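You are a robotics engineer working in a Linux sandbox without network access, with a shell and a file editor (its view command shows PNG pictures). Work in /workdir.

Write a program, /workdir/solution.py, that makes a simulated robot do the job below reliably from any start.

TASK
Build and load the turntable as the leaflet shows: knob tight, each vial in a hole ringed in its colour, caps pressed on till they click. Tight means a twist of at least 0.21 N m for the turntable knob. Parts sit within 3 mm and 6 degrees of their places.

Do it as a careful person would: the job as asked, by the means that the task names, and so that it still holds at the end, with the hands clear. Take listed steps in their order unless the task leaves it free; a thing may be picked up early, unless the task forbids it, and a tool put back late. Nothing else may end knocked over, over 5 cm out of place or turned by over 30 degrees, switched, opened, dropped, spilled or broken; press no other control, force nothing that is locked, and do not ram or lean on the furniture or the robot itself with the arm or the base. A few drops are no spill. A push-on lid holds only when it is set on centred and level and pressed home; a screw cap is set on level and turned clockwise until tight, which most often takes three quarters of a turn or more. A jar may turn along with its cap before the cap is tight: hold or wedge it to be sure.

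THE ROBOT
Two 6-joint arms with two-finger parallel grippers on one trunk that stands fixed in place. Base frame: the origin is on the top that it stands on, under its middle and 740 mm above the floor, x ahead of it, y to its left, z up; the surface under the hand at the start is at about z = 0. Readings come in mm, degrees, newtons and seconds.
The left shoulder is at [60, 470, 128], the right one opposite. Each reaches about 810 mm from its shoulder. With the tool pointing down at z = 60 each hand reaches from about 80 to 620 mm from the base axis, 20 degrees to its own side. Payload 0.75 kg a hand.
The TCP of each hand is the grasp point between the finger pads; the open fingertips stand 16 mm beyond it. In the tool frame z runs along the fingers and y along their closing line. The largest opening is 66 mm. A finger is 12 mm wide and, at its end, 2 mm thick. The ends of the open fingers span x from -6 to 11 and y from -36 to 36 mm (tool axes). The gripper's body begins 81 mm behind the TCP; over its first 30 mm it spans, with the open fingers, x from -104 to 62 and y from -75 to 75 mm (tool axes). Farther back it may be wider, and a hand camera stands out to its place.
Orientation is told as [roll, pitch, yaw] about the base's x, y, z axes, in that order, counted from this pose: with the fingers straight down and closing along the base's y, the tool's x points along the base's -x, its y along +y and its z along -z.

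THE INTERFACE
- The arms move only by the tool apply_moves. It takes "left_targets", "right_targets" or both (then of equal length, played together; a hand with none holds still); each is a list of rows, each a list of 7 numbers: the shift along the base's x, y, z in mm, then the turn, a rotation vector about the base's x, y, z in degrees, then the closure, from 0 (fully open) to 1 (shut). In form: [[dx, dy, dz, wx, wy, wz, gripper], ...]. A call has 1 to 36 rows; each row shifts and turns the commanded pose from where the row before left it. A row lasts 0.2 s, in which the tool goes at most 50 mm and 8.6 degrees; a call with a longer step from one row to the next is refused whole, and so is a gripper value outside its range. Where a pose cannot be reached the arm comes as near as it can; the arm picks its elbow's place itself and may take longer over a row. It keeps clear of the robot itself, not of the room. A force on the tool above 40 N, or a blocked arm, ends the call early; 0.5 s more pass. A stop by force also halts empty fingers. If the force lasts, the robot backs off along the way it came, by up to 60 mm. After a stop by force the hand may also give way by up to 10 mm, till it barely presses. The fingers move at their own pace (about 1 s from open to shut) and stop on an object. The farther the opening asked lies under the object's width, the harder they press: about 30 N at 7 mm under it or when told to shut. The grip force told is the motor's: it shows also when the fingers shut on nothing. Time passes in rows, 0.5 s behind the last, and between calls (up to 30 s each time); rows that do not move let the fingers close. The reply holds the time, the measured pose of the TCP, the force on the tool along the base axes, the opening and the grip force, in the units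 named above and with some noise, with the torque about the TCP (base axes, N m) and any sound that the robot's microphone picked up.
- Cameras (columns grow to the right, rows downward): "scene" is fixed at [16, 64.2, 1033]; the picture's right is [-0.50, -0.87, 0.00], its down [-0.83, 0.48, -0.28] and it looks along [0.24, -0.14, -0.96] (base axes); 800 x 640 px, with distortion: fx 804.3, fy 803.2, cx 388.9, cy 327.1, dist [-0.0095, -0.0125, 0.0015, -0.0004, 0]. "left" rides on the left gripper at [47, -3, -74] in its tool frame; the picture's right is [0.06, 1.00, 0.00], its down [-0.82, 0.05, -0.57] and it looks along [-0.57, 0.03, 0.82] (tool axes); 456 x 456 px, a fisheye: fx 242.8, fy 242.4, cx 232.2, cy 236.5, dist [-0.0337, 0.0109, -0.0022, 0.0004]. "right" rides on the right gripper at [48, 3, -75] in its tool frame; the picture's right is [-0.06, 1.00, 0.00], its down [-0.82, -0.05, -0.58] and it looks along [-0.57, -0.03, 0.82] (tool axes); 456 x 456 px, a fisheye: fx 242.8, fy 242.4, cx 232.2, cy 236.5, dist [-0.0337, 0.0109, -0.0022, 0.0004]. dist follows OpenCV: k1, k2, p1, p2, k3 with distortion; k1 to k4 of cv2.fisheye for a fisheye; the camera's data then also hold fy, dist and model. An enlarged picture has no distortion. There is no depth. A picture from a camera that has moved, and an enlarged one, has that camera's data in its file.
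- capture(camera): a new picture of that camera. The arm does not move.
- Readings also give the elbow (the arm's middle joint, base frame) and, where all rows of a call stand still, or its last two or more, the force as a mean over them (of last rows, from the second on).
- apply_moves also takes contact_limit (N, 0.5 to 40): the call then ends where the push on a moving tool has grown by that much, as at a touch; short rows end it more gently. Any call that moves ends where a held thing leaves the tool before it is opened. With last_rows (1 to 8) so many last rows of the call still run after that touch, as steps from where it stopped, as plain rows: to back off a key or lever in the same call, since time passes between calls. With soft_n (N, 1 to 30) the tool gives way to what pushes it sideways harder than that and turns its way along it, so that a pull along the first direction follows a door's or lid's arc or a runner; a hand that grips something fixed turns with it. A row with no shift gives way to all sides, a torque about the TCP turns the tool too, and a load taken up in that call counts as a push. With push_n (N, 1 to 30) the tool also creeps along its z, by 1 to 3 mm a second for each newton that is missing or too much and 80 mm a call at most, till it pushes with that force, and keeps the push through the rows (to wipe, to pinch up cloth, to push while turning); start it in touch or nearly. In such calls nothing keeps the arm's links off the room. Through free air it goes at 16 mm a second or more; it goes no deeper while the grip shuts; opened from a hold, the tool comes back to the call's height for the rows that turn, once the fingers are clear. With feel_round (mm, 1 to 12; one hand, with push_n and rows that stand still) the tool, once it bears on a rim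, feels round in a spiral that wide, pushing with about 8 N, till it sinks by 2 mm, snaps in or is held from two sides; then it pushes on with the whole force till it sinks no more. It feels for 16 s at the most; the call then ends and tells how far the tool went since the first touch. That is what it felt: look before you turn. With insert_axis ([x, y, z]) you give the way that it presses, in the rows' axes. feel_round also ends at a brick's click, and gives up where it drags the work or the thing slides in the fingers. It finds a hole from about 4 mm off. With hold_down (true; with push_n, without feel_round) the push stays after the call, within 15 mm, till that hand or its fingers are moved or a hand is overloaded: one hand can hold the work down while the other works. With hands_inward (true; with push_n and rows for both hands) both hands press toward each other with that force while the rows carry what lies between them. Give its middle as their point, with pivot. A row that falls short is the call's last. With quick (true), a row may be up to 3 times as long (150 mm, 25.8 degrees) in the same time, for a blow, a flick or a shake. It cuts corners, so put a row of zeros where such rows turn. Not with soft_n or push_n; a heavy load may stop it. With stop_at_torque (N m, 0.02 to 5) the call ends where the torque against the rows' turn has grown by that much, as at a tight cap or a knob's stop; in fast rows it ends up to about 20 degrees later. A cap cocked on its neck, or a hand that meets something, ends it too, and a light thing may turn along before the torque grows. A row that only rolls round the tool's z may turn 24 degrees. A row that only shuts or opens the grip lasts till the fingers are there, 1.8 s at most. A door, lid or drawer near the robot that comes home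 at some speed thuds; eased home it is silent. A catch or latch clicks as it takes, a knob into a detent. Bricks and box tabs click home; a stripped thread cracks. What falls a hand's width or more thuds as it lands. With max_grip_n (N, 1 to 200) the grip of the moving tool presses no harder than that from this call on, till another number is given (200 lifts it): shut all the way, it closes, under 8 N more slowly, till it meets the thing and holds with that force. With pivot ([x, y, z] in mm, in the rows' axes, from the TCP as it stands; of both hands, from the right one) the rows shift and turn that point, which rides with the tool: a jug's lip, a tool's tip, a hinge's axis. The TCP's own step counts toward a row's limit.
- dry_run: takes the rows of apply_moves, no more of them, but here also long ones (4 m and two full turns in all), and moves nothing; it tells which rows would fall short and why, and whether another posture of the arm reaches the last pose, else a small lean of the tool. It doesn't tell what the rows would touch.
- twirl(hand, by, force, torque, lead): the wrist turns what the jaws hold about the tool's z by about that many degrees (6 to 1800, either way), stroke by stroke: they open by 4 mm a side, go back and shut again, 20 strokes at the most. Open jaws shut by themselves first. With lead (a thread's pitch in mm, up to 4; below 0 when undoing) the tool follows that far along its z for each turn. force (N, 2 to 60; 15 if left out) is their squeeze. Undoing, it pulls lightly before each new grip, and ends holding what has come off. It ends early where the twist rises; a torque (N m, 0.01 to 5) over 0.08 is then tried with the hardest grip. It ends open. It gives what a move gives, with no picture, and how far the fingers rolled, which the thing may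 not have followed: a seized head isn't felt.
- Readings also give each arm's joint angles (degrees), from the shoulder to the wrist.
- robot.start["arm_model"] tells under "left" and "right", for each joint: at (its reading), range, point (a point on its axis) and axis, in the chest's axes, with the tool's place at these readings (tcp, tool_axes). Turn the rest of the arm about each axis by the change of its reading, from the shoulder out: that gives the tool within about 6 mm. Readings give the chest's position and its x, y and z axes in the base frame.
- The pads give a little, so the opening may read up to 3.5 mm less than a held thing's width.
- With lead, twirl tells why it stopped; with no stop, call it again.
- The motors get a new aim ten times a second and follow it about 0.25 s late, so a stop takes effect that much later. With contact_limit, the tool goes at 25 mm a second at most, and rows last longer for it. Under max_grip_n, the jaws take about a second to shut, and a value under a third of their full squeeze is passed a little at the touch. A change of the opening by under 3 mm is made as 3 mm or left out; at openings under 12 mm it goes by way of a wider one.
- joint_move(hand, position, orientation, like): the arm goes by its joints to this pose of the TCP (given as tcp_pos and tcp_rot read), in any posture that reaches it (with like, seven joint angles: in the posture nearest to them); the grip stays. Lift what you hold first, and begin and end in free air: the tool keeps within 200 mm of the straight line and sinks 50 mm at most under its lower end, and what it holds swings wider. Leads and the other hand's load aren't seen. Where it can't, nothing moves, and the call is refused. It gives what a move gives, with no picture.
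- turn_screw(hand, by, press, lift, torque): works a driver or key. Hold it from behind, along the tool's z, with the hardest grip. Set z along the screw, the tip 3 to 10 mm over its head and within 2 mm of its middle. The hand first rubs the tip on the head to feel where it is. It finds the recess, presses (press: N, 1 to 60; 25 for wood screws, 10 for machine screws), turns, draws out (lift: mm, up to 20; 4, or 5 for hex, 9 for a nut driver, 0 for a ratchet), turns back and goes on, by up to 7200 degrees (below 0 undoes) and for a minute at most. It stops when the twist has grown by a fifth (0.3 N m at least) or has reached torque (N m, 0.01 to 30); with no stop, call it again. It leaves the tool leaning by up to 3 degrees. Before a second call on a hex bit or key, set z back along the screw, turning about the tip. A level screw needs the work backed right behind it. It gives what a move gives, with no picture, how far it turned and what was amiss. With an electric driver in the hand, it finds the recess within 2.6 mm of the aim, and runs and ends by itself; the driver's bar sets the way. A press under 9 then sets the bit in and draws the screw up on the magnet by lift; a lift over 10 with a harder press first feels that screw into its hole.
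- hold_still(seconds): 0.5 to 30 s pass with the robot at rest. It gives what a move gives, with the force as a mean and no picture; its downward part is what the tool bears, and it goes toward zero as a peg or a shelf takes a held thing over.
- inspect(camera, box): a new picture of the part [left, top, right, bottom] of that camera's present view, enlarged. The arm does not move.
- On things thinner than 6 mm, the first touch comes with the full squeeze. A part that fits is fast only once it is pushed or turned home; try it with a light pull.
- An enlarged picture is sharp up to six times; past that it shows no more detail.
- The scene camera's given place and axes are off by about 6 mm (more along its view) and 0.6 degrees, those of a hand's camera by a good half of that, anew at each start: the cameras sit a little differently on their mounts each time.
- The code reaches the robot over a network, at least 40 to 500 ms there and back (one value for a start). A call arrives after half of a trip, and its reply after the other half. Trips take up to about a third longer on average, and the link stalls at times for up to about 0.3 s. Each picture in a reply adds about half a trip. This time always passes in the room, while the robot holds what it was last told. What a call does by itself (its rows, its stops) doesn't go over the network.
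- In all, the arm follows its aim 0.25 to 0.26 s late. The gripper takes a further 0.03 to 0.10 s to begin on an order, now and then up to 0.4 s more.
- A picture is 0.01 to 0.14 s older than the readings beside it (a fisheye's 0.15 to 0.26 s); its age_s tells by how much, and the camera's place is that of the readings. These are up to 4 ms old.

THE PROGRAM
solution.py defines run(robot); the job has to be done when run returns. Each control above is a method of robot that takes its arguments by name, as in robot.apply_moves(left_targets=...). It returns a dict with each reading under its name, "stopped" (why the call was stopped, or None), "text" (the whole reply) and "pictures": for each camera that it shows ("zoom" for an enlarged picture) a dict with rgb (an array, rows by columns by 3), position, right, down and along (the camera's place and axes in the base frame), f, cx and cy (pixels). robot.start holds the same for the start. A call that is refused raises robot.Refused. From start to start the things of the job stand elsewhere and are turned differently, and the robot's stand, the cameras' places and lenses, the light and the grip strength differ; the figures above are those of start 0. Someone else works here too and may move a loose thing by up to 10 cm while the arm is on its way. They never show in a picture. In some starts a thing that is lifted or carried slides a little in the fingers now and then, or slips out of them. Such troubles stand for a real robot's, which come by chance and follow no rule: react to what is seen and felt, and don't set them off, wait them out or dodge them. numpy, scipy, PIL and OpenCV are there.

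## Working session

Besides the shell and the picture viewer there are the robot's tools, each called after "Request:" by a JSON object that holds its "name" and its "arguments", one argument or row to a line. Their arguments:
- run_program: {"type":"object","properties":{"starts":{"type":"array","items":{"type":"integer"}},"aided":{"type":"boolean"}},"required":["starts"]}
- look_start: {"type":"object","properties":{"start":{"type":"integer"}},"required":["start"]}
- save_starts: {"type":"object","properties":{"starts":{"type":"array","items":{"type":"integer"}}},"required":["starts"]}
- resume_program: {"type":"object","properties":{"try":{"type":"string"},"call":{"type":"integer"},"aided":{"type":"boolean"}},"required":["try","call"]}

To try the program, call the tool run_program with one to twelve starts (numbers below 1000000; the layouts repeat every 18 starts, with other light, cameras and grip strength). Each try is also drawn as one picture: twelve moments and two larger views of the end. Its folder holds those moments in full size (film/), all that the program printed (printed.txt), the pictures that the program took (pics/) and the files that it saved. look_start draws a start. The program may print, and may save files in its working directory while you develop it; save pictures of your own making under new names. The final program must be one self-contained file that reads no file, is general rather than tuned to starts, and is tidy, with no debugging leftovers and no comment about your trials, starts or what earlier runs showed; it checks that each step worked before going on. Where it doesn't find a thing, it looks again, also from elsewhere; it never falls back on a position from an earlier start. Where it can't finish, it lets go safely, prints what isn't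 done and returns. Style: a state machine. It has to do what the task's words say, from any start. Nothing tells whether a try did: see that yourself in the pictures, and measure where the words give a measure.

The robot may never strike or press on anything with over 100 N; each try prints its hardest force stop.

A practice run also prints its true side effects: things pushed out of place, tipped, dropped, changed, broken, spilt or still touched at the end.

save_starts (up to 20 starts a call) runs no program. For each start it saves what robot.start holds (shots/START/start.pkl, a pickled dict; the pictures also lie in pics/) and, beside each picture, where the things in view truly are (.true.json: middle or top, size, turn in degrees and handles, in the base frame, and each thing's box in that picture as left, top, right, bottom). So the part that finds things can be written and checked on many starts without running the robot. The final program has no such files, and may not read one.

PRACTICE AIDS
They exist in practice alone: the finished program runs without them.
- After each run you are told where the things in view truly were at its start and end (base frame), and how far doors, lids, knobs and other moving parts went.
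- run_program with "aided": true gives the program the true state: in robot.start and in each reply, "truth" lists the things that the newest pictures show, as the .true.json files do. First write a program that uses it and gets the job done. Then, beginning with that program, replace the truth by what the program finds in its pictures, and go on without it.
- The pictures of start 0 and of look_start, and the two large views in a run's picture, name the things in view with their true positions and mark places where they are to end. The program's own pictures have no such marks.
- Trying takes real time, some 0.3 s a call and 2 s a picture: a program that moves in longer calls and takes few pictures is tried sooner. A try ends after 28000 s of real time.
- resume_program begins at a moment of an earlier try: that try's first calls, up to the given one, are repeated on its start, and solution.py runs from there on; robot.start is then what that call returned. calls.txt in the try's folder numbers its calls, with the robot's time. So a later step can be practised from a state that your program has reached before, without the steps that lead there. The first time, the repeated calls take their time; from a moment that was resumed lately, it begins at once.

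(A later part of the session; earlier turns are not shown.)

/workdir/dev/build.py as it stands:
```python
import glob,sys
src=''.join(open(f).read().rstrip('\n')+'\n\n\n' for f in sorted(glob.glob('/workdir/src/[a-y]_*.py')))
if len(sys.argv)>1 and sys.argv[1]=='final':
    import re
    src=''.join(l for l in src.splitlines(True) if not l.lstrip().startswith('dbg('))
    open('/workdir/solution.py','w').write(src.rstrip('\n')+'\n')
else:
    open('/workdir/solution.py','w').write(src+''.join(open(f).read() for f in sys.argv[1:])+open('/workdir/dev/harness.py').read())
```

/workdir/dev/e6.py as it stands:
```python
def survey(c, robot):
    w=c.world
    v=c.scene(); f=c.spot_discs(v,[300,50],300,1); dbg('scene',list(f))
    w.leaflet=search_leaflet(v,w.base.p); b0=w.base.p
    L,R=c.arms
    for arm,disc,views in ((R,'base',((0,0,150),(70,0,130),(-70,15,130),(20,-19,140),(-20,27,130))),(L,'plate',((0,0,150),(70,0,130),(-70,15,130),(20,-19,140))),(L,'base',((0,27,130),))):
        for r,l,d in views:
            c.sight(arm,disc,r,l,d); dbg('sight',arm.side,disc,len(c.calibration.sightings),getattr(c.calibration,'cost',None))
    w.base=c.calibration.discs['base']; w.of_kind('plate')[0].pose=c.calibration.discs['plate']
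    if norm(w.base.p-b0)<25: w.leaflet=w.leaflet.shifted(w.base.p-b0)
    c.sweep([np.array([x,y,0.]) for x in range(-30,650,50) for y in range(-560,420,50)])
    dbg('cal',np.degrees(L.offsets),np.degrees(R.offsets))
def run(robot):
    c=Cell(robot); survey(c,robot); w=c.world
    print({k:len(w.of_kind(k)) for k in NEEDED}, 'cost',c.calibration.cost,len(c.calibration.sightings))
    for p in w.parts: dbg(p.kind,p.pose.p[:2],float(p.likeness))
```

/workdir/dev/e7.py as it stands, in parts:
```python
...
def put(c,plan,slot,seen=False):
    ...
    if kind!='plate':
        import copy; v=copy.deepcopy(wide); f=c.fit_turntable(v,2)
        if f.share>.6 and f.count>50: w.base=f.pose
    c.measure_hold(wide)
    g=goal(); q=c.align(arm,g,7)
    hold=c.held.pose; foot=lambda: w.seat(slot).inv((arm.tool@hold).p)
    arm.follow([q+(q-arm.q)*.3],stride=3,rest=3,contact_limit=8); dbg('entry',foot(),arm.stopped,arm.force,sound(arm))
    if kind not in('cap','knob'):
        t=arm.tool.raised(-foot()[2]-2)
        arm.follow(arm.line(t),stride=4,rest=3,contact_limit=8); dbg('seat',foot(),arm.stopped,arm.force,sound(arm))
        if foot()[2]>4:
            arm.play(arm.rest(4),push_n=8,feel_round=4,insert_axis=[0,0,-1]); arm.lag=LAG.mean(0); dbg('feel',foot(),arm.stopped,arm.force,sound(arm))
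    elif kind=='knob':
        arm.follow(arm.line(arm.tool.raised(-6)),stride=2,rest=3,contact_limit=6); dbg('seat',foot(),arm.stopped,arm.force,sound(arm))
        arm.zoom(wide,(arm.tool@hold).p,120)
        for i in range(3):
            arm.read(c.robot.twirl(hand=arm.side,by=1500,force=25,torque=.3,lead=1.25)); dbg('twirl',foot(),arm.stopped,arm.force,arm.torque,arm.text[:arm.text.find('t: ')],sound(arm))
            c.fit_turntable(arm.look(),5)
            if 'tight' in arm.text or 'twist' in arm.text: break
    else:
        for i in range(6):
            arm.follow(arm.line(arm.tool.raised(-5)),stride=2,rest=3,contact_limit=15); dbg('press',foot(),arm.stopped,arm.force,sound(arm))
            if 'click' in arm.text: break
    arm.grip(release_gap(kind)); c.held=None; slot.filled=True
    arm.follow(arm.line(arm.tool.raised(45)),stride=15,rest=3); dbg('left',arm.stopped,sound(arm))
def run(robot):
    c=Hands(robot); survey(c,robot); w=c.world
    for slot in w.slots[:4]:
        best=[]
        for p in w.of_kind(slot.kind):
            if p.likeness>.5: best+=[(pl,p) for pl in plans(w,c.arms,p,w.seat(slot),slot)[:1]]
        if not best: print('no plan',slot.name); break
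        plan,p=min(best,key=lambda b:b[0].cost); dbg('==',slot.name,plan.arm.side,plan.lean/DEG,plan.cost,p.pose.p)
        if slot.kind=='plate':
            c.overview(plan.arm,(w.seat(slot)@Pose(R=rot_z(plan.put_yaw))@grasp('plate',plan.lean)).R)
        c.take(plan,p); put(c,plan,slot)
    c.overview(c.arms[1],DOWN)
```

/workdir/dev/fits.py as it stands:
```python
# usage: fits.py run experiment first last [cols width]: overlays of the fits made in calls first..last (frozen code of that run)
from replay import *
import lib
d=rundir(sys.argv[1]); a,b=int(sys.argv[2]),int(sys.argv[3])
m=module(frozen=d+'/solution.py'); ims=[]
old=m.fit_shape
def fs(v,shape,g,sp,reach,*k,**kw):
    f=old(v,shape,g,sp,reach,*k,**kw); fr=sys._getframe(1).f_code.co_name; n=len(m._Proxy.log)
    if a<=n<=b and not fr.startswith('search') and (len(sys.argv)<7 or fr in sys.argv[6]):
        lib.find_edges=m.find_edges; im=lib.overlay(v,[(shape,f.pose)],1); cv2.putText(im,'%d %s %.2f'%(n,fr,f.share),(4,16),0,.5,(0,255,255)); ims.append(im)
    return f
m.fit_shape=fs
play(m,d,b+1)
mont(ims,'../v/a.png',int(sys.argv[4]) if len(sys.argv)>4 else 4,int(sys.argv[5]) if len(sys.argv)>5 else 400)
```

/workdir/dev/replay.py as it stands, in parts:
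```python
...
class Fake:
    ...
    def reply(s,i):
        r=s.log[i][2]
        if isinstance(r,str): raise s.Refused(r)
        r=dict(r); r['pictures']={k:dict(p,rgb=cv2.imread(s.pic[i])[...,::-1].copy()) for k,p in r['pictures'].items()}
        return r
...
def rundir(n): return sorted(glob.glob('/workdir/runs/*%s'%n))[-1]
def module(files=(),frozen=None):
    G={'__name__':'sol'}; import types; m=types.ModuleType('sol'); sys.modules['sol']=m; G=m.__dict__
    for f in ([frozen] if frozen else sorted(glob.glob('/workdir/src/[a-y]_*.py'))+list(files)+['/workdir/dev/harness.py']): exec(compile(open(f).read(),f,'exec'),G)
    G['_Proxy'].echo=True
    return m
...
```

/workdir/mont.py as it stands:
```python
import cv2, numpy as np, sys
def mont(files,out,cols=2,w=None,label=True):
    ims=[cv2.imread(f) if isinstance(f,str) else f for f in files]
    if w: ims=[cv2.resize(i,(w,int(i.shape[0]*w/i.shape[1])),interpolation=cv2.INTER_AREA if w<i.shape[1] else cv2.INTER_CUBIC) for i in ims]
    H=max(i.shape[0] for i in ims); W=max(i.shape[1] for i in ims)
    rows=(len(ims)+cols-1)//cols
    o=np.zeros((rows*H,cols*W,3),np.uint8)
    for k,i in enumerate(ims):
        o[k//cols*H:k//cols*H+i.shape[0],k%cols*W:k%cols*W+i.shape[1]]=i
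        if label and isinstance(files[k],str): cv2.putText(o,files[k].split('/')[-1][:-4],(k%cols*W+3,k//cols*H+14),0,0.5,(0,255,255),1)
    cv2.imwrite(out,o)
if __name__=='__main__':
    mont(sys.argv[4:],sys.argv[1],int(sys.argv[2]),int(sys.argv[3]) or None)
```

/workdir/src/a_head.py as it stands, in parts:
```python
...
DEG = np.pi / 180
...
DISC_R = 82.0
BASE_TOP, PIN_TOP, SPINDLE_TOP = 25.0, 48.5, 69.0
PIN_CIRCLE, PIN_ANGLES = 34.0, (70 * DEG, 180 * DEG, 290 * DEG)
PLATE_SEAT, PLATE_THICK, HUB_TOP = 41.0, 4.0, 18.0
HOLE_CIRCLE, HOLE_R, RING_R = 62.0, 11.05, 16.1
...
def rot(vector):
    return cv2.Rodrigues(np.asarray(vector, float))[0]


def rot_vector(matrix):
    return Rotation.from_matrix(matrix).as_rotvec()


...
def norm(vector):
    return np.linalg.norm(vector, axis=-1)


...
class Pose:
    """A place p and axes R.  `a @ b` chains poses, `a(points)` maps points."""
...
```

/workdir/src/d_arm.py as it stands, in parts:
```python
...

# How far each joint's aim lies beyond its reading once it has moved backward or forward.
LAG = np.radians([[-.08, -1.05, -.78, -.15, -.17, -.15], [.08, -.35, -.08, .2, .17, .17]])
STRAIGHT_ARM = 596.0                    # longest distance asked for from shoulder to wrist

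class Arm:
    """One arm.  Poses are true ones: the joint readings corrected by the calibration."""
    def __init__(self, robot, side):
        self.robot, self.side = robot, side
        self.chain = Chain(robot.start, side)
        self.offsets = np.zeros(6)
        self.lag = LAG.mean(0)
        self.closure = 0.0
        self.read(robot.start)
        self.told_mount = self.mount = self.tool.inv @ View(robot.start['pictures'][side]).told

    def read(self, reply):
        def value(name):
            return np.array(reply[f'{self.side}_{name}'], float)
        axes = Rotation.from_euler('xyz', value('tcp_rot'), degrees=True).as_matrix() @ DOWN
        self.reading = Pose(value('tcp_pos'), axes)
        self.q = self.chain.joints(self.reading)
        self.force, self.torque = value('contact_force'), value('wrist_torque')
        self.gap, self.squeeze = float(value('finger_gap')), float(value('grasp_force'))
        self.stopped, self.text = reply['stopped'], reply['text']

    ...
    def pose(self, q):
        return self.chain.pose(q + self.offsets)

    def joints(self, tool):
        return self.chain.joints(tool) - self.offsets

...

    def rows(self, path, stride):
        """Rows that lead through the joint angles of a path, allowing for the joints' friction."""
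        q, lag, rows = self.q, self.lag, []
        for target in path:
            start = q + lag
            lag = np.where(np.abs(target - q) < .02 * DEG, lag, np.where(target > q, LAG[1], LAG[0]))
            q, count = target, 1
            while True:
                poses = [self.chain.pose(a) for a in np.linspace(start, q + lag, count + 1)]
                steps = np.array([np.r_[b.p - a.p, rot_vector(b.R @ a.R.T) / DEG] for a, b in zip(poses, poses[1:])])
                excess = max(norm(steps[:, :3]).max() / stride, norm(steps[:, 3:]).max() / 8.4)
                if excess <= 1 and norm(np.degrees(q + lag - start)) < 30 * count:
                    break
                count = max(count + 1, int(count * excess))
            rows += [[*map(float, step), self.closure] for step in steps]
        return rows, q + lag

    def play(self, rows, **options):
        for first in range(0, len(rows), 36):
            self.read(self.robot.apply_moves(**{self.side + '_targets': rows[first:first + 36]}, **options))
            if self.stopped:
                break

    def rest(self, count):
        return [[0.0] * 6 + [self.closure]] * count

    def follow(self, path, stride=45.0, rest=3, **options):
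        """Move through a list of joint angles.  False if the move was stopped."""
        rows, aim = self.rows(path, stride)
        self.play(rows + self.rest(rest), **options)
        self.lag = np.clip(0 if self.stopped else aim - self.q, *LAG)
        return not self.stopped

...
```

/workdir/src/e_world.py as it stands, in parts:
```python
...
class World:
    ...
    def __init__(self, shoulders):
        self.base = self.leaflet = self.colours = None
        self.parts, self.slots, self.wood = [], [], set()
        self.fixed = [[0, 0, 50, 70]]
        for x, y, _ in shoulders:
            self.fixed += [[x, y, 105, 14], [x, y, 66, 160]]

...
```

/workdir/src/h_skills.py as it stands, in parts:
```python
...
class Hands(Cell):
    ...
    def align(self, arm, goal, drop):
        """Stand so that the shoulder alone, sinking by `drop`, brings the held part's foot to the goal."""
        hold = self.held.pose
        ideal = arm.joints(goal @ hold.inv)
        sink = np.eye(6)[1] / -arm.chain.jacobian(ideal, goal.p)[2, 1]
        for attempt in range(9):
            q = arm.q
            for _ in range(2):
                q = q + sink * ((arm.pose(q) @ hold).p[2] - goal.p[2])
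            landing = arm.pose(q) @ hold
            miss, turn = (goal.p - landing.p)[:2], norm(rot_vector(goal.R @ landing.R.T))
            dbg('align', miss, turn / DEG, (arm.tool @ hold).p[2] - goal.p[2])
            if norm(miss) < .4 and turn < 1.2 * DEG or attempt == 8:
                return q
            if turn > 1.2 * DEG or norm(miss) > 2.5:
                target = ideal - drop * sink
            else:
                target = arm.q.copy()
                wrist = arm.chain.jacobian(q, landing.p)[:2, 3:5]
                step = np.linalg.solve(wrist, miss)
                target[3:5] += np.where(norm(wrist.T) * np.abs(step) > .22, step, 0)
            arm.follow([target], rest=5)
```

View /workdir/v/a.png

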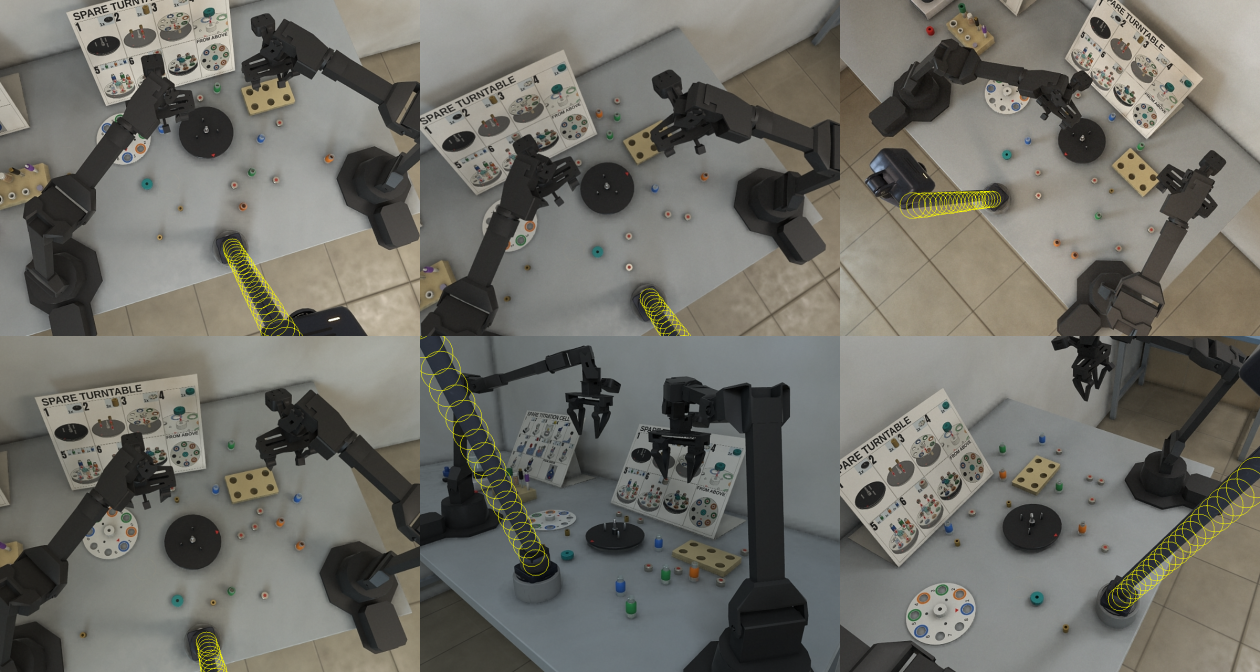

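```bash
cd /workdir && python3 - <<'E'
def sub(f,a,b):
    s=open(f).read(); assert a in s,(f,a); open(f,'w').write(s.replace(a,b))
sub('src/e_world.py','27.0       #','33.0       #')
sub('src/e_world.py','[[0, 0, 50, 70]]','[[0, 0, 44, 70]]')
sub('src/a_head.py','= 25.0, 48.5, 69.0','= 24.0, 48.0, 69.0')
sub('src/a_head.py','= 41.0, 4.0, 18.0','= 40.0, 4.0, 18.0')
sub('src/d_arm.py',"""# How far each joint's aim lies beyond its reading once it has moved backward or forward.
LAG = np.radians([[-.08, -1.05, -.78, -.15, -.17, -.15], [.08, -.35, -.08, .2, .17, .17]])
""","""# How far each joint's aim lies beyond its reading once it has moved backward or forward;
# for the shoulder this changes with the arm's outreach (per mm).
LAG = np.radians([[-.08, .26, -.85, -.15, -.17, -.15], [.08, .30, -.1, .2, .17, .17]])
SHOULDER_LAG = np.radians([-.0043, -.0014])
""")
sub('src/d_arm.py',"""        self.lag = LAG.mean(0)
""","""        self.trend = np.full(6, .5)     # 0: the joint last moved backward, 1: forward
""")
sub('src/d_arm.py',"""    def rows(self, path, stride):
        \"\"\"Rows that lead through the joint angles of a path, allowing for the joints' friction.\"\"\"
        q, lag, rows = self.q, self.lag, []
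        for target in path:
            start = q + lag
            lag = np.where(np.abs(target - q) < .02 * DEG, lag, np.where(target > q, LAG[1], LAG[0]))
            q, count = target, 1
            while True:
                poses = [self.chain.pose(a) for a in np.linspace(start, q + lag, count + 1)]
                steps = np.array([np.r_[b.p - a.p, rot_vector(b.R @ a.R.T) / DEG] for a, b in zip(poses, poses[1:])])
                excess = max(norm(steps[:, :3]).max() / stride, norm(steps[:, 3:]).max() / 8.4)
                if excess <= 1 and norm(np.degrees(q + lag - start)) < 30 * count:
                    break
                count = max(count + 1, int(count * excess))
            rows += [[*map(float, step), self.closure] for step in steps]
        return rows, q + lag
""","""    def aim(self, q, trend):
        \"\"\"The joint angles to ask for, so that the joints come to rest at q in spite of friction.\"\"\"
        if trend is None:
            return q
        lag = LAG.copy()
        lag[:, 1] += SHOULDER_LAG * norm((self.chain.pose(q)([0, 0, -150]) - self.chain.shoulder)[:2])
        return q + lag[0] + trend * (lag[1] - lag[0])

    def rows(self, path, stride):
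        \"\"\"Rows that lead through the joint angles of a path, and the joints' trend after them.\"\"\"
        q, trend, rows = self.q, self.trend, []
        for target in path:
            start = self.aim(q, trend)
            trend = np.where(np.abs(target - q) > .02 * DEG, target > q, .5 if trend is None else trend)
            q, end, count = target, self.aim(target, trend), 1
            while True:
                poses = [self.chain.pose(a) for a in np.linspace(start, end, count + 1)]
                steps = np.array([np.r_[b.p - a.p, rot_vector(b.R @ a.R.T) / DEG] for a, b in zip(poses, poses[1:])])
                excess = max(norm(steps[:, :3]).max() / stride, norm(steps[:, 3:]).max() / 8.4)
                if excess <= 1 and norm(end - start) < 30 * DEG * count:
                    break
                count = max(count + 1, int(count * excess))
            rows += [[*map(float, step), self.closure] for step in steps]
        return rows, trend
""")
sub('src/d_arm.py',"""        rows, aim = self.rows(path, stride)
        self.play(rows + self.rest(rest), **options)
        self.lag = np.clip(0 if self.stopped else aim - self.q, *LAG)
        return""","""        rows, self.trend = self.rows(path, stride)
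        self.play(rows + self.rest(rest), **options)
        return""")
sub('src/d_arm.py',"""            if self.stopped:
                break
""","""            if self.stopped:
                self.trend = None       # a stop sets the aim to where the arm is
                break
""")
sub('src/d_arm.py',"""self.stopped, self.text = reply['stopped'], reply['text']""","""self.text = reply['text']
        self.stopped = reply['stopped'] or 'out of reach' in self.text""")
sub('dev/e7.py','arm.lag=LAG.mean(0)','arm.trend=None')
sub('dev/e7.py','w.slots[:4]','w.slots[:NS]')
sub('dev/e7.py','-foot()[2]-2','-foot()[2]-7')
sub('dev/e7.py',"for i in range(3):\n            arm.read","for i in range(2):\n            arm.read")
s=open('dev/e7.py').read(); open('dev/e7.py','w').write('NS=5\n'+s)
E
python3 dev/build.py dev/e7.py
```

```text
(no output)
```

Request:
{"name": "run_program", "arguments": {
  "starts": [3,0]
}}

```text
start 3: the program ran to its end; ended at 345 s after 154 calls; force stops 0; side effects: none; picture: runs/012_start3/film.png
truly, at the start (base frame, mm): turntable base middle [281.0, -23.0, 35.0], turned -88.0 degrees; brass spacer middle [222.0, 181.0, 8.0], turned -58.0 degrees; brass spacer middle [-13.0, 128.0, 8.0], turned 43.0 degrees; brass spacer middle [269.0, 99.0, 8.0], turned 136.0 degrees; hole plate middle [352.0, 225.0, 9.0], turned 7.0 degrees; blue banded vial middle [233.0, -186.0, 23.0], turned 134.0 degrees; orange banded vial middle [154.0, 149.0, 23.0], turned -12.0 degrees; green banded vial middle [93.0, -155.0, 23.0], turned -8.0 degrees; orange banded vial middle [366.0, -326.0, 23.0], turned 25.0 degrees; green banded vial middle [418.0, -90.0, 23.0], turned -116.0 degrees; blue banded vial middle [142.0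, -138.0, 23.0], turned 133.0 degrees; turntable knob middle [95.0, 284.0, 8.0], turned 117.0 degrees; snap cap middle [544.0, -183.0, 6.0], turned 23.0 degrees; snap cap middle [416.0, 14.0, 6.0], turned -166.0 degrees; snap cap middle [312.0, -321.0, 6.0], turned 160.0 degrees; snap cap middle [50.0, -104.0, 6.0], turned 61.0 degrees
truly, at the end (base frame, mm): turntable base middle [281.0, -23.0, 35.0], turned -88.0 degrees; hole plate middle [281.0, -23.0, 49.0], turned -88.0 degrees; blue banded vial middle [233.0, -186.0, 23.0], turned 134.0 degrees; orange banded vial middle [154.0, 149.0, 23.0], turned -12.0 degrees; green banded vial middle [93.0, -155.0, 23.0], turned -8.0 degrees; orange banded vial middle [366.0, -326.0, 23.0], turned 25.0 degrees; green banded vial middle [418.0, -90.0, 23.0], turned -116.0 degrees; blue banded vial middle [142.0, -138.0, 23.0], turned 133.0 degrees; turntable knob middle [95.0, 284.0, 8.0], turned 117.0 degrees; snap cap middle [544.0, -183.0, 6.0], turned 23.0 degrees; snap cap middle [416.0, 14.0, 6.0], turned -166.0 degrees; snap cap middle [312.0, -321.0, 6.0], turned 160.0 degrees; snap cap middle [50.0, -104.0, 6.0], turned 61.0 degrees; snap cap middle [116.0, -22.0, 6.0], turned -152.0 degrees; snap cap middle [79.0, -305.0, 6.0], turned 9.0 degrees; rubber septum middle [269.0, 520.0, 35.0], turned -90.0 degrees
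Traceback (most recent call last):
  File "solution.py", line 1420, in run
    try: _run(p)
         ~~~~^^^
  File "solution.py", line 1394, in run
    c.take(plan,p); put(c,plan,slot)
    ~~~~~~^^^^^^^^
  File "solution.py", line 1242, in take
    raise Trouble(f'the {kind} is not where it was')
<run_path>.Trouble: the knob is not where it was

calls 154 real 159

start 0: the program ran to its end; ended at 316 s after 156 calls; force stops 0; side effects: none; picture: runs/012_start0/film.png
truly, at the start (base frame, mm): turntable base middle [352.0, -14.0, 35.0], turned -102.0 degrees; brass spacer middle [212.0, 227.0, 8.0], turned -121.0 degrees; brass spacer middle [219.0, 154.0, 8.0], turned -11.0 degrees; brass spacer middle [89.0, -3.0, 8.0], turned -9.0 degrees; hole plate middle [357.0, 211.0, 9.0], turned 168.0 degrees; blue banded vial middle [481.0, -348.0, 23.0], turned -125.0 degrees; orange banded vial middle [186.0, -111.0, 23.0], turned -65.0 degrees; green banded vial middle [99.0, -313.0, 23.0], turned 150.0 degrees; orange banded vial middle [187.0, -183.0, 23.0], turned 112.0 degrees; green banded vial middle [255.0, -219.0, 23.0], turned 102.0 degrees; blue banded vial middle [203.0, -375.0, 23.0], turned 137.0 degrees; turntable knob middle [211.0, 77.0, 8.0], turned 159.0 degrees; snap cap middle [224.0, -268.0, 6.0], turned -34.0 degrees; snap cap middle [143.0, -297.0, 6.0], turned -138.0 degrees; snap cap middle [322.0, -450.0, 6.0], turned -2.0 degrees; snap cap middle [63.0, -65.0, 6.0], turned -33.0 degrees
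truly, at the end (base frame, mm): turntable base middle [352.0, -14.0, 35.0], turned -102.0 degrees; hole plate middle [352.0, -14.0, 49.0], turned -102.0 degrees; blue banded vial middle [481.0, -348.0, 23.0], turned -125.0 degrees; orange banded vial middle [186.0, -111.0, 23.0], turned -65.0 degrees; green banded vial middle [99.0, -313.0, 23.0], turned 150.0 degrees; green banded vial middle [255.0, -219.0, 23.0], turned 102.0 degrees; turntable knob middle [211.0, 77.0, 8.0], turned 159.0 degrees; snap cap middle [322.0, -450.0, 6.0], turned -2.0 degrees; snap cap middle [63.0, -65.0, 6.0], turned -33.0 degrees; snap cap middle [197.0, 12.0, 6.0], turned -129.0 degrees; snap cap middle [277.0, -432.0, 6.0], turned -18.0 degrees; black indicator electrode middle [321.0, 460.0, 56.0], turned -90.0 degrees; gas inlet tube middle [321.0, 420.0, 54.0], turned -90.0 degrees; orange drying tube middle [321.0, 500.0, 53.0], turned -90.0 degrees; narrow joint sleeve middle [269.0, 460.0, 33.0], turned -90.0 degrees; rubber septum middle [269.0, 420.0, 35.0], turned -90.0 degrees
Traceback (most recent call last):
  File "solution.py", line 1420, in run
    try: _run(p)
         ~~~~^^^
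  File "solution.py", line 1394, in run
    c.take(plan,p); put(c,plan,slot)
    ~~~~~~^^^^^^^^
  File "solution.py", line 1242, in take
    raise Trouble(f'the {kind} is not where it was')
<run_path>.Trouble: the knob is not where it was

calls 156 real 149
```

```bash
cd /workdir && cut -c1-150 runs/012_start0/dbg.txt | tail -45; cd dev; python3 - <<'E'
from replay import *
ims=[cv2.imread(Fake(rundir(r)).pics[-1]) for r in ('012_start0','012_start3')]
mont(ims,'../v/a.png',2,456)
E
```

```text
[100] seat [-0.37 -0.26  0.14] stopped in row 7 (left hand): the force on the tool changed by as much as was asked; the commanded pose now lies on the
[102] left False 
[102] == spacer 3 left 0.0 0.06 [229.47 151.32  -0.02]
[105] locate spacer [ 0.67 -0.28 -0.40] 0.75 88
[108] take error [ 0.76 -0.39 -0.29] False [-0.80  2.30  0.60]
[109] gripped 12.8 30.3 [ 5.06  0.00 20.17]
[110] lifted 12.8 29.7 [ 0.30 -0.80 -2.70] 
[112] turntable [-0.32  0.37 -0.92] [0.17 0.05 0.72] 0.96 142
[114] turntable [0.30 0.28 0.38] [ 0.00 -0.01 -0.46] 0.95 96
[115] hold [ 0.11  0.77 -0.07] [ 0.39  0.53 -0.00] 0.89 61
[115] align [ 0.84 -1.10] 1.81 13.61
[116] align [0.75 0.75] 0.22 5.11
[117] align [-0.48 -0.98] 0.54 5.63
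[118] align [-0.49  0.32] 0.27 6.1
[119] align [ 1.30 -0.86] 0.39 6.5
[120] align [-1.57  0.55] 0.59 6.99
[121] align [0.93 0.61] 0.3 7.29
[122] align [ 0.05 -0.54] 0.29 7.61
[123] align [ 0.09 -0.18] 0.27 8.32
[124] entry [-0.89  0.33 18.97] False [ 0.30 -1.70  0.20] 
[125] seat [ 0.20 -0.39 -0.06] stopped in row 9 (left hand): the force on the tool changed by as much as was asked; the commanded pose now lies on the
[127] left False 
[127] == hole plate left 10.0 0.89 [366.82 208.88   0.00]
[129] turntable [-0.14 -0.85 -1.12] [-0.06 -0.14  0.26] 0.94 146
[131] locate plate [0.11 0.20 0.66] 0.9 259
[134] take error [-1.12 -0.27 -0.74] False [-1.30  0.10  4.90]
[135] take error [ 1.99 -0.07  0.17] False [ 0.20 -0.40 -2.20]
[136] take error [-0.64  0.75 -0.36] False [ 2.60 -1.60 -2.00]
[137] gripped 28.3 30.3 [ 3.62  0.00 21.43]
[138] lifted 28.3 30.3 [-0.40  0.10 -3.00] 
[140] hold [-0.17  0.50 -0.01] [ 0.39  0.06 -0.16] 0.84 190
[140] align [ 2.05 -1.99] 2.2 24.78
[141] align [-1.09  0.04] 0.31 6.49
[142] align [ 0.39 -0.77] 0.63 5.23
[143] align [ 0.39 -0.77] 0.63 5.23
[144] align [-0.62  0.94] 0.72 5.5
[145] align [ 0.27 -0.46] 0.62 5.13
[146] align [-0.43  0.96] 0.63 7.7
[147] align [-0.20  0.47] 0.66 7.19
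[148] align [-0.20 -0.06] 0.62 7.06
[149] entry [ 1.21 -0.97 15.24] False [ 0.40  2.00 -0.30] 
[150] seat [ 0.27 -0.25  2.58] stopped in row 7 (left hand): the force on the tool changed by as much as was asked; the commanded pose now lies on the
[152] left False 
[152] == knob right 0.0 0.0 [221.00  78.01   0.01]
[156] locate knob [-0.53 -0.17  0.96] 0.37 104
```

View /workdir/v/a.png

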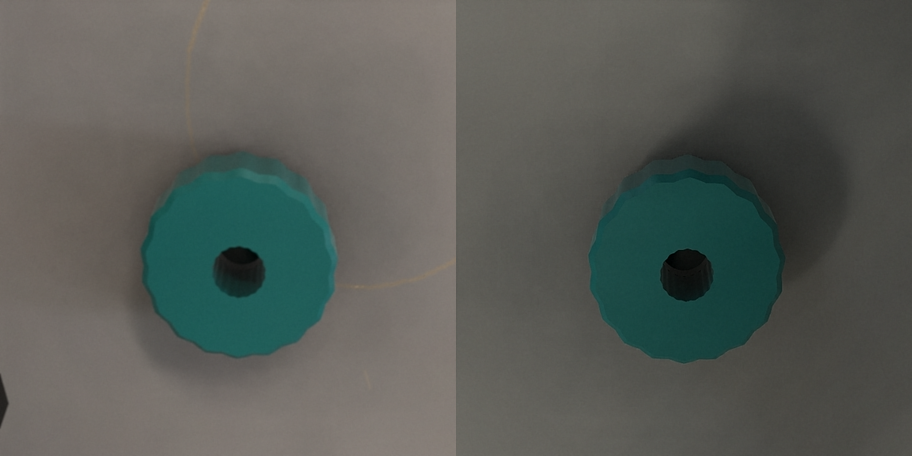

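```bash
cd /workdir/dev && cat t9.py | head -40; python3 fits.py 012_start0 156 156 1 456 >/dev/null; cp ../v/a.png ../v/b.png
```

```text
from replay import *
import lib
from lib import flat,norm,Pose,body,has_colour,hue_and_saturation,DEG
m=module(['e6.py']); R=[]; ims=[]
old=m.Cell.note
def note(c,v):
    old(c,v)
    for k,(col,low,high,rad) in m.MARKS.items():
        for patch,mid in m.blobs(v,col):
            pose=m.Pose(flat(v.ground(mid,(low+high)/2)))
            if v.scale(pose.p)<.6 or v.ray(mid)[2]>-.35 or c.world.behind_leaflet(pose.p) or c.world.on_disc(pose.p): continue
            model=v.silhouette(body(k,pose,low,high,rad)); iou=(patch&model).sum()/max((patch|model).sum(),1)
            if iou<.3 or (model&v.clear).sum()<.97*model.sum(): continue
            f=m.fit_shape(v,m.SHAPES[k],pose,[5,5,.1,.01,.01,.01],3)
            whole=v.silhouette(body(k,f.pose)); ring=(cv2.dilate(whole,np.ones((13,13)))>0)&(cv2.dilate(whole,np.ones((7,7)))==0)&(v.clear>0)
            sat=hue_and_saturation(v.image[ring])[1]; br=v.image[ring].max(1)/np.median(v.image[v.clear>0].max(1))
            plain=((sat<.16)&(br>.55)).mean()
            tn=[np.array(kk[1][:2]) for kk in T if (k in kk[0])]; ok=min(norm(t-pose.p[:2]) for t in tn)<16
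            R.append((k,ok,iou,patch.sum()/model.sum(),f.share,plain,*pose.p[:2]))
            if k=='green' and len(ims)<12:
                u=np.int32(mid); im=lib.overlay(v,[(m.SHAPES[k],f.pose)],6,False); ims.append(im[max(0,u[1]*6-130):u[1]*6+130,max(0,u[0]*6-130):u[0]*6+130])
m.Cell.note=note
for d in ('009_start9','009_start4'):
    T=truth(d); play(m,rundir(d))
for k in m.MARKS:
    A=np.array([r[2:6] for r in R if r[0]==k and r[1]]); print(k,len(A),'min',A.min(0),'med',np.median(A,0))
    for r in R:
        if r[0]==k and not r[1] and r[4]>.4 and r[5]>.3 and (k!='cap' or r[2]<.7): print('   false',np.array(r[2:]))
mont(ims,'../v/a.png',6)
```

View /workdir/v/b.png

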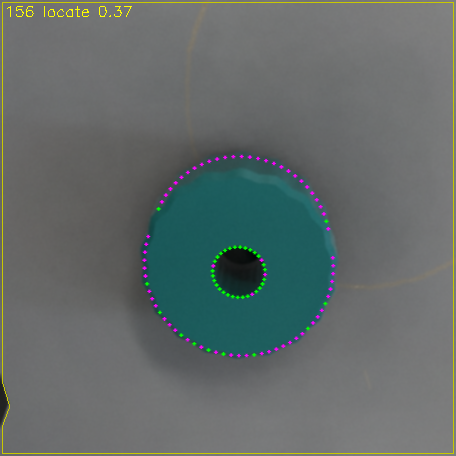

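```bash
cd /workdir && sed -i 's/outline(\[(15, 16), (15.5, 15.2), (15.5, 5)\], .knob., eye, 72)/outline([(15.3, 16), (15.75, 15.2), (15.75, 5)], '"'knob'"', eye, 40)/; s/circle(4.3, 16, .dark., around(32))/circle(4.3, 16, '"'dark'"', around(40))/' src/b_vision.py && cd dev && cat > t11.py <<'E'
from replay import *
m=module(['/workdir/dev/e7.py']); np.set_printoptions(precision=2,suppress=True,linewidth=200)
def steps(d):
    f=Fake(rundir(d)); arms={s:m.Arm(f,s) for s in('left','right')}; out=[]
    for i,(n,k,r) in enumerate(f.log,1):
        if n!='apply_moves':
            if n=='twirl': [a.read(r) for a in arms.values()]
            continue
        for s,a in arms.items():
            rows=k.get(s+'_targets'); q0=a.q; a.read(r)
            if rows is None: continue
            p=a.chain.pose(q0); 
            for row in rows: p=m.Pose(p.p+row[:3],m.rot(np.radians(row[3:6]))@p.R)
            out.append((i,s,np.degrees(a.chain.joints(p)-q0),np.degrees(a.q-q0),len(rows),a.stopped))
    return out
if __name__=='__main__':
  for o in steps(sys.argv[1]):
    if np.abs(o[2]).max()<3 and o[0]>60 and not o[5] and np.abs(o[2]).max()>0: print(o[0],o[1][0],o[2],o[3],o[4])
E
python3 t11.py 012_start0 | tail -42
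```

```text
65 r [-0.82  1.56  0.61  0.73 -2.06 -0.95] [-0.97  1.47  0.65  0.81 -2.11 -0.76] 3
67 r [-0.26  0.29  0.61  0.64 -1.23 -0.43] [ 0.00  0.33  0.75  0.13 -1.57 -0.05] 7
68 r [ 0.00  0.00 -0.00  0.00  0.00  0.00] [-0.02  0.01  0.02  0.08 -0.10 -0.15] 1
75 r [ 0.10 -0.45  1.80  0.04 -2.64  0.66] [ 0.14 -0.39  1.53  0.07 -2.35  0.61] 6
76 r [ 0.01  0.01 -0.00 -0.16  0.41  0.01] [ 0.02 -0.07  0.14  0.00 -0.07  0.02] 6
77 r [ 0.01  0.00 -0.01 -0.20  0.00  0.01] [ 0.11 -0.12  0.30 -0.31 -0.12  0.18] 6
78 r [ 0.01 -0.00 -0.01 -0.15 -0.55  0.01] [ 0.01 -0.01 -0.06 -0.18 -0.15 -0.05] 6
79 r [ 0.01  2.81 -0.30 -0.00  0.12  0.01] [ 0.08  1.36 -0.04 -0.04 -0.11  0.09] 11
81 r [ 0.01  0.00 -0.01  0.00  0.00  0.01] [-0.02  0.03 -0.00 -0.03  0.17 -0.02] 1
87 l [-0.20  1.31  1.31  0.06 -2.88 -0.21] [ 0.04  1.03  1.22 -0.07 -2.55  0.08] 3
89 l [-0.01  1.23  0.35 -0.58 -1.67  0.50] [-0.05  1.40  0.35 -0.42 -1.86  0.43] 7
90 l [-0.01 -0.00  0.00  0.00 -0.00 -0.01] [ 0.16  0.01  0.02 -0.39 -0.04  0.57] 1
98 l [-0.00  0.00  0.01 -0.20  0.45  0.01] [ 0.02 -0.08  0.42 -0.28 -0.20  0.02] 6
101 l [-0.00 -0.00  0.00  0.00 -0.00 -0.00] [ 0.01  0.08 -0.53 -0.06  0.68  0.01] 1
108 l [-0.59  0.73 -0.84  0.64 -0.54 -0.93] [-0.55  0.97 -0.38  0.44 -0.33 -0.89] 7
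109 l [-0.01 -0.00  0.00 -0.00 -0.00 -0.01] [-0.06 -0.01 -0.10  0.11 -0.29 -0.11] 1
117 l [-0.01 -0.00  0.01 -0.62  0.39  0.02] [-0.05 -0.01 -0.07 -0.38  0.27 -0.33] 6
118 l [-0.01 -0.00 -0.00  0.59 -0.49 -0.03] [-0.01 -0.08  0.05  0.20 -0.33 -0.01] 6
119 l [-0.01  0.00  0.01  0.07  0.47 -0.01] [ 0.01 -0.15  0.19  0.21  0.33 -0.03] 6
120 l [-0.01 -0.01 -0.01 -0.53 -0.70  0.02] [-0.00 -0.03 -0.04 -0.42 -0.67 -0.03] 6
121 l [-0.01  0.00  0.02  0.63  0.66 -0.03] [-0.07  0.07 -0.19  0.72  0.53 -0.06] 6
122 l [-0.01 -0.00  0.00 -0.65 -0.00  0.02] [ 0.02 -0.14  0.20 -0.42 -0.07 -0.04] 6
123 l [-0.01 -0.00 -0.00  0.41 -0.46 -0.02] [ 0.01 -0.02 -0.10  0.03  0.02  0.01] 6
126 l [-0.01 -0.00  0.00 -0.00 -0.00 -0.01] [-0.03 -0.01 -0.02  0.11 -0.36 -0.03] 1
132 l [ 0.38  2.62  0.87  0.14 -2.09 -0.59] [ 0.20  1.34  1.00  0.06 -2.10 -0.72] 3
134 l [-0.54  0.57  0.34  0.53 -0.82 -0.81] [-0.34  0.64  0.39  0.82 -0.73 -1.15] 7
135 l [-0.04 -1.25 -0.79 -0.63 -0.09  0.66] [-0.09  0.05 -0.31 -0.52 -0.14  0.67] 9
136 l [ 0.22 -0.07  0.99  0.57  0.34 -0.65] [-0.01 -0.14  0.35  0.34  0.17 -0.75] 8
137 l [-0.01  0.00 -0.00  0.00  0.00 -0.01] [-0.03 -0.05  0.13  0.19 -0.06 -0.06] 1
142 l [-0.00  0.01  0.00  0.26  0.47 -0.01] [-0.08  0.05  0.08  0.46  0.29 -0.12] 6
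143 l [ 0.00 -0.00 -0.01 -0.01 -0.55  0.00] [0.00 0.00 0.00 0.00 0.00 0.00] 6
144 l [ 0.00  0.00 -0.01 -0.00 -0.22 -0.00] [-0.00  0.09 -0.19 -0.01 -0.35 -0.02] 6
145 l [-0.00  0.01  0.01  0.01  0.62 -0.00] [ 0.01 -0.01  0.06  0.01  0.38 -0.09] 6
146 l [ 0.00  0.00 -0.01 -0.00 -0.47  0.00] [ 0.01  0.04 -0.53 -0.01  0.06  0.01] 6
147 l [-0.00  0.01  0.01  0.01  0.60 -0.00] [-0.02 -0.02  0.12  0.05  0.03 -0.01] 6
148 l [-0.00  0.00 -0.00  0.00  0.13 -0.00] [-0.01 -0.04  0.10 -0.04  0.03  0.01] 6
149 l [-0.00  2.90 -0.60  0.01  0.27 -0.06] [ 0.11  2.11 -0.03 -0.15  0.04  0.02] 12
151 l [-0.00  0.00 -0.00  0.00  0.00 -0.00] [-0.03 -0.15  0.45  0.03 -0.64 -0.05] 1
```

```bash
cd /workdir && sed -i 's/if norm(miss) < .4 and turn < 1.2 \* DEG or attempt == 8:/if norm(miss) < .4 + .07 * attempt and turn < 1.2 * DEG or attempt == 8:/' src/h_skills.py && python3 dev/build.py dev/e7.py
```

```text
(no output)
```

Request:
{"name": "run_program", "arguments": {
  "starts": [3,0]
}}

```text
start 3: the program ran to its end; ended at 526 s after 178 calls; force stops 0; side effects: none; picture: runs/013_start3/film.png
truly, at the start (base frame, mm): turntable base middle [281.0, -23.0, 35.0], turned -88.0 degrees; brass spacer middle [222.0, 181.0, 8.0], turned -58.0 degrees; brass spacer middle [-13.0, 128.0, 8.0], turned 43.0 degrees; brass spacer middle [269.0, 99.0, 8.0], turned 136.0 degrees; hole plate middle [352.0, 225.0, 9.0], turned 7.0 degrees; blue banded vial middle [233.0, -186.0, 23.0], turned 134.0 degrees; orange banded vial middle [154.0, 149.0, 23.0], turned -12.0 degrees; green banded vial middle [93.0, -155.0, 23.0], turned -8.0 degrees; orange banded vial middle [366.0, -326.0, 23.0], turned 25.0 degrees; green banded vial middle [418.0, -90.0,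 23.0], turned -116.0 degrees; blue banded vial middle [142.0, -138.0, 23.0], turned 133.0 degrees; turntable knob middle [95.0, 284.0, 8.0], turned 117.0 degrees; snap cap middle [544.0, -183.0, 6.0], turned 23.0 degrees; snap cap middle [416.0, 14.0, 6.0], turned -166.0 degrees; snap cap middle [312.0, -321.0, 6.0], turned 160.0 degrees; snap cap middle [50.0, -104.0, 6.0], turned 61.0 degrees
truly, at the end (base frame, mm): turntable base middle [281.0, -23.0, 35.0], turned -88.0 degrees; brass spacer middle [268.0, 9.0, 32.0], turned 120.0 degrees; hole plate middle [281.0, -23.0, 49.0], turned -89.0 degrees; blue banded vial middle [233.0, -186.0, 23.0], turned 134.0 degrees; orange banded vial middle [154.0, 149.0, 23.0], turned -12.0 degrees; green banded vial middle [93.0, -155.0, 23.0], turned -8.0 degrees; orange banded vial middle [366.0, -326.0, 23.0], turned 25.0 degrees; green banded vial middle [418.0, -90.0, 23.0], turned -116.0 degrees; blue banded vial middle [142.0, -138.0, 23.0], turned 133.0 degrees; turntable knob middle [281.0, -23.0, 69.0], turned -129.0 degrees; snap cap middle [544.0, -183.0, 6.0], turned 23.0 degrees; snap cap middle [416.0, 14.0, 6.0], turned -166.0 degrees; snap cap middle [312.0, -321.0, 6.0], turned 160.0 degrees; snap cap middle [50.0, -104.0, 6.0], turned 61.0 degrees; snap cap middle [116.0, -22.0, 6.0], turned -152.0 degrees; snap cap middle [79.0, -305.0, 6.0], turned 9.0 degrees
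calls 178 real 242

start 0: the program ran to its end; ended at 275 s after 138 calls; force stops 0; side effects: none; picture: runs/013_start0/film.png
truly, at the start (base frame, mm): turntable base middle [352.0, -14.0, 35.0], turned -102.0 degrees; brass spacer middle [212.0, 227.0, 8.0], turned -121.0 degrees; brass spacer middle [219.0, 154.0, 8.0], turned -11.0 degrees; brass spacer middle [89.0, -3.0, 8.0], turned -9.0 degrees; hole plate middle [357.0, 211.0, 9.0], turned 168.0 degrees; blue banded vial middle [481.0, -348.0, 23.0], turned -125.0 degrees; orange banded vial middle [186.0, -111.0, 23.0], turned -65.0 degrees; green banded vial middle [99.0, -313.0, 23.0], turned 150.0 degrees; orange banded vial middle [187.0, -183.0, 23.0], turned 112.0 degrees; green banded vial middle [255.0, -219.0, 23.0], turned 102.0 degrees; blue banded vial middle [203.0, -375.0, 23.0], turned 137.0 degrees; turntable knob middle [211.0, 77.0, 8.0], turned 159.0 degrees; snap cap middle [224.0, -268.0, 6.0], turned -34.0 degrees; snap cap middle [143.0, -297.0, 6.0], turned -138.0 degrees; snap cap middle [322.0, -450.0, 6.0], turned -2.0 degrees; snap cap middle [63.0, -65.0, 6.0], turned -33.0 degrees
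truly, at the end (base frame, mm): turntable base middle [352.0, -14.0, 35.0], turned -102.0 degrees; brass spacer middle [385.0, -22.0, 32.0], turned -81.0 degrees; brass spacer middle [347.0, 19.0, 32.0], turned -21.0 degrees; brass spacer middle [334.0, -43.0, 32.0], turned 4.0 degrees; hole plate middle [371.0, 169.0, 9.0], turned 179.0 degrees; blue banded vial middle [481.0, -348.0, 23.0], turned -125.0 degrees; orange banded vial middle [186.0, -111.0, 23.0], turned -65.0 degrees; green banded vial middle [99.0, -313.0, 23.0], turned 150.0 degrees; orange banded vial middle [187.0, -183.0, 23.0], turned 112.0 degrees; green banded vial middle [255.0, -219.0, 23.0], turned 102.0 degrees; blue banded vial middle [203.0, -375.0, 23.0], turned 137.0 degrees; turntable knob middle [211.0, 77.0, 8.0], turned 159.0 degrees; snap cap middle [224.0, -268.0, 6.0], turned -34.0 degrees; snap cap middle [143.0, -297.0, 6.0], turned -138.0 degrees; snap cap middle [322.0, -450.0, 6.0], turned -2.0 degrees; snap cap middle [63.0, -65.0, 6.0], turned -33.0 degrees
Traceback (most recent call last):
  File "solution.py", line 1420, in run
    try: _run(p)
         ~~~~^^^
  File "solution.py", line 1394, in run
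    c.take(plan,p); put(c,plan,slot)
                    ~~~^^^^^^^^^^^^^
  File "solution.py", line 1357, in put
    c.travel(arm,(goal()@c.held.pose.inv).raised(14))
    ~~~~~~~~^^^^^^^^^^^^^^^^^^^^^^^^^^^^^^^^^^^^^^^^^
  File "solution.py", line 1125, in travel
    raise Trouble(f'the {arm.side} arm was stopped on its way')
<run_path>.Trouble: the left arm was stopped on its way

calls 138 real 135
```

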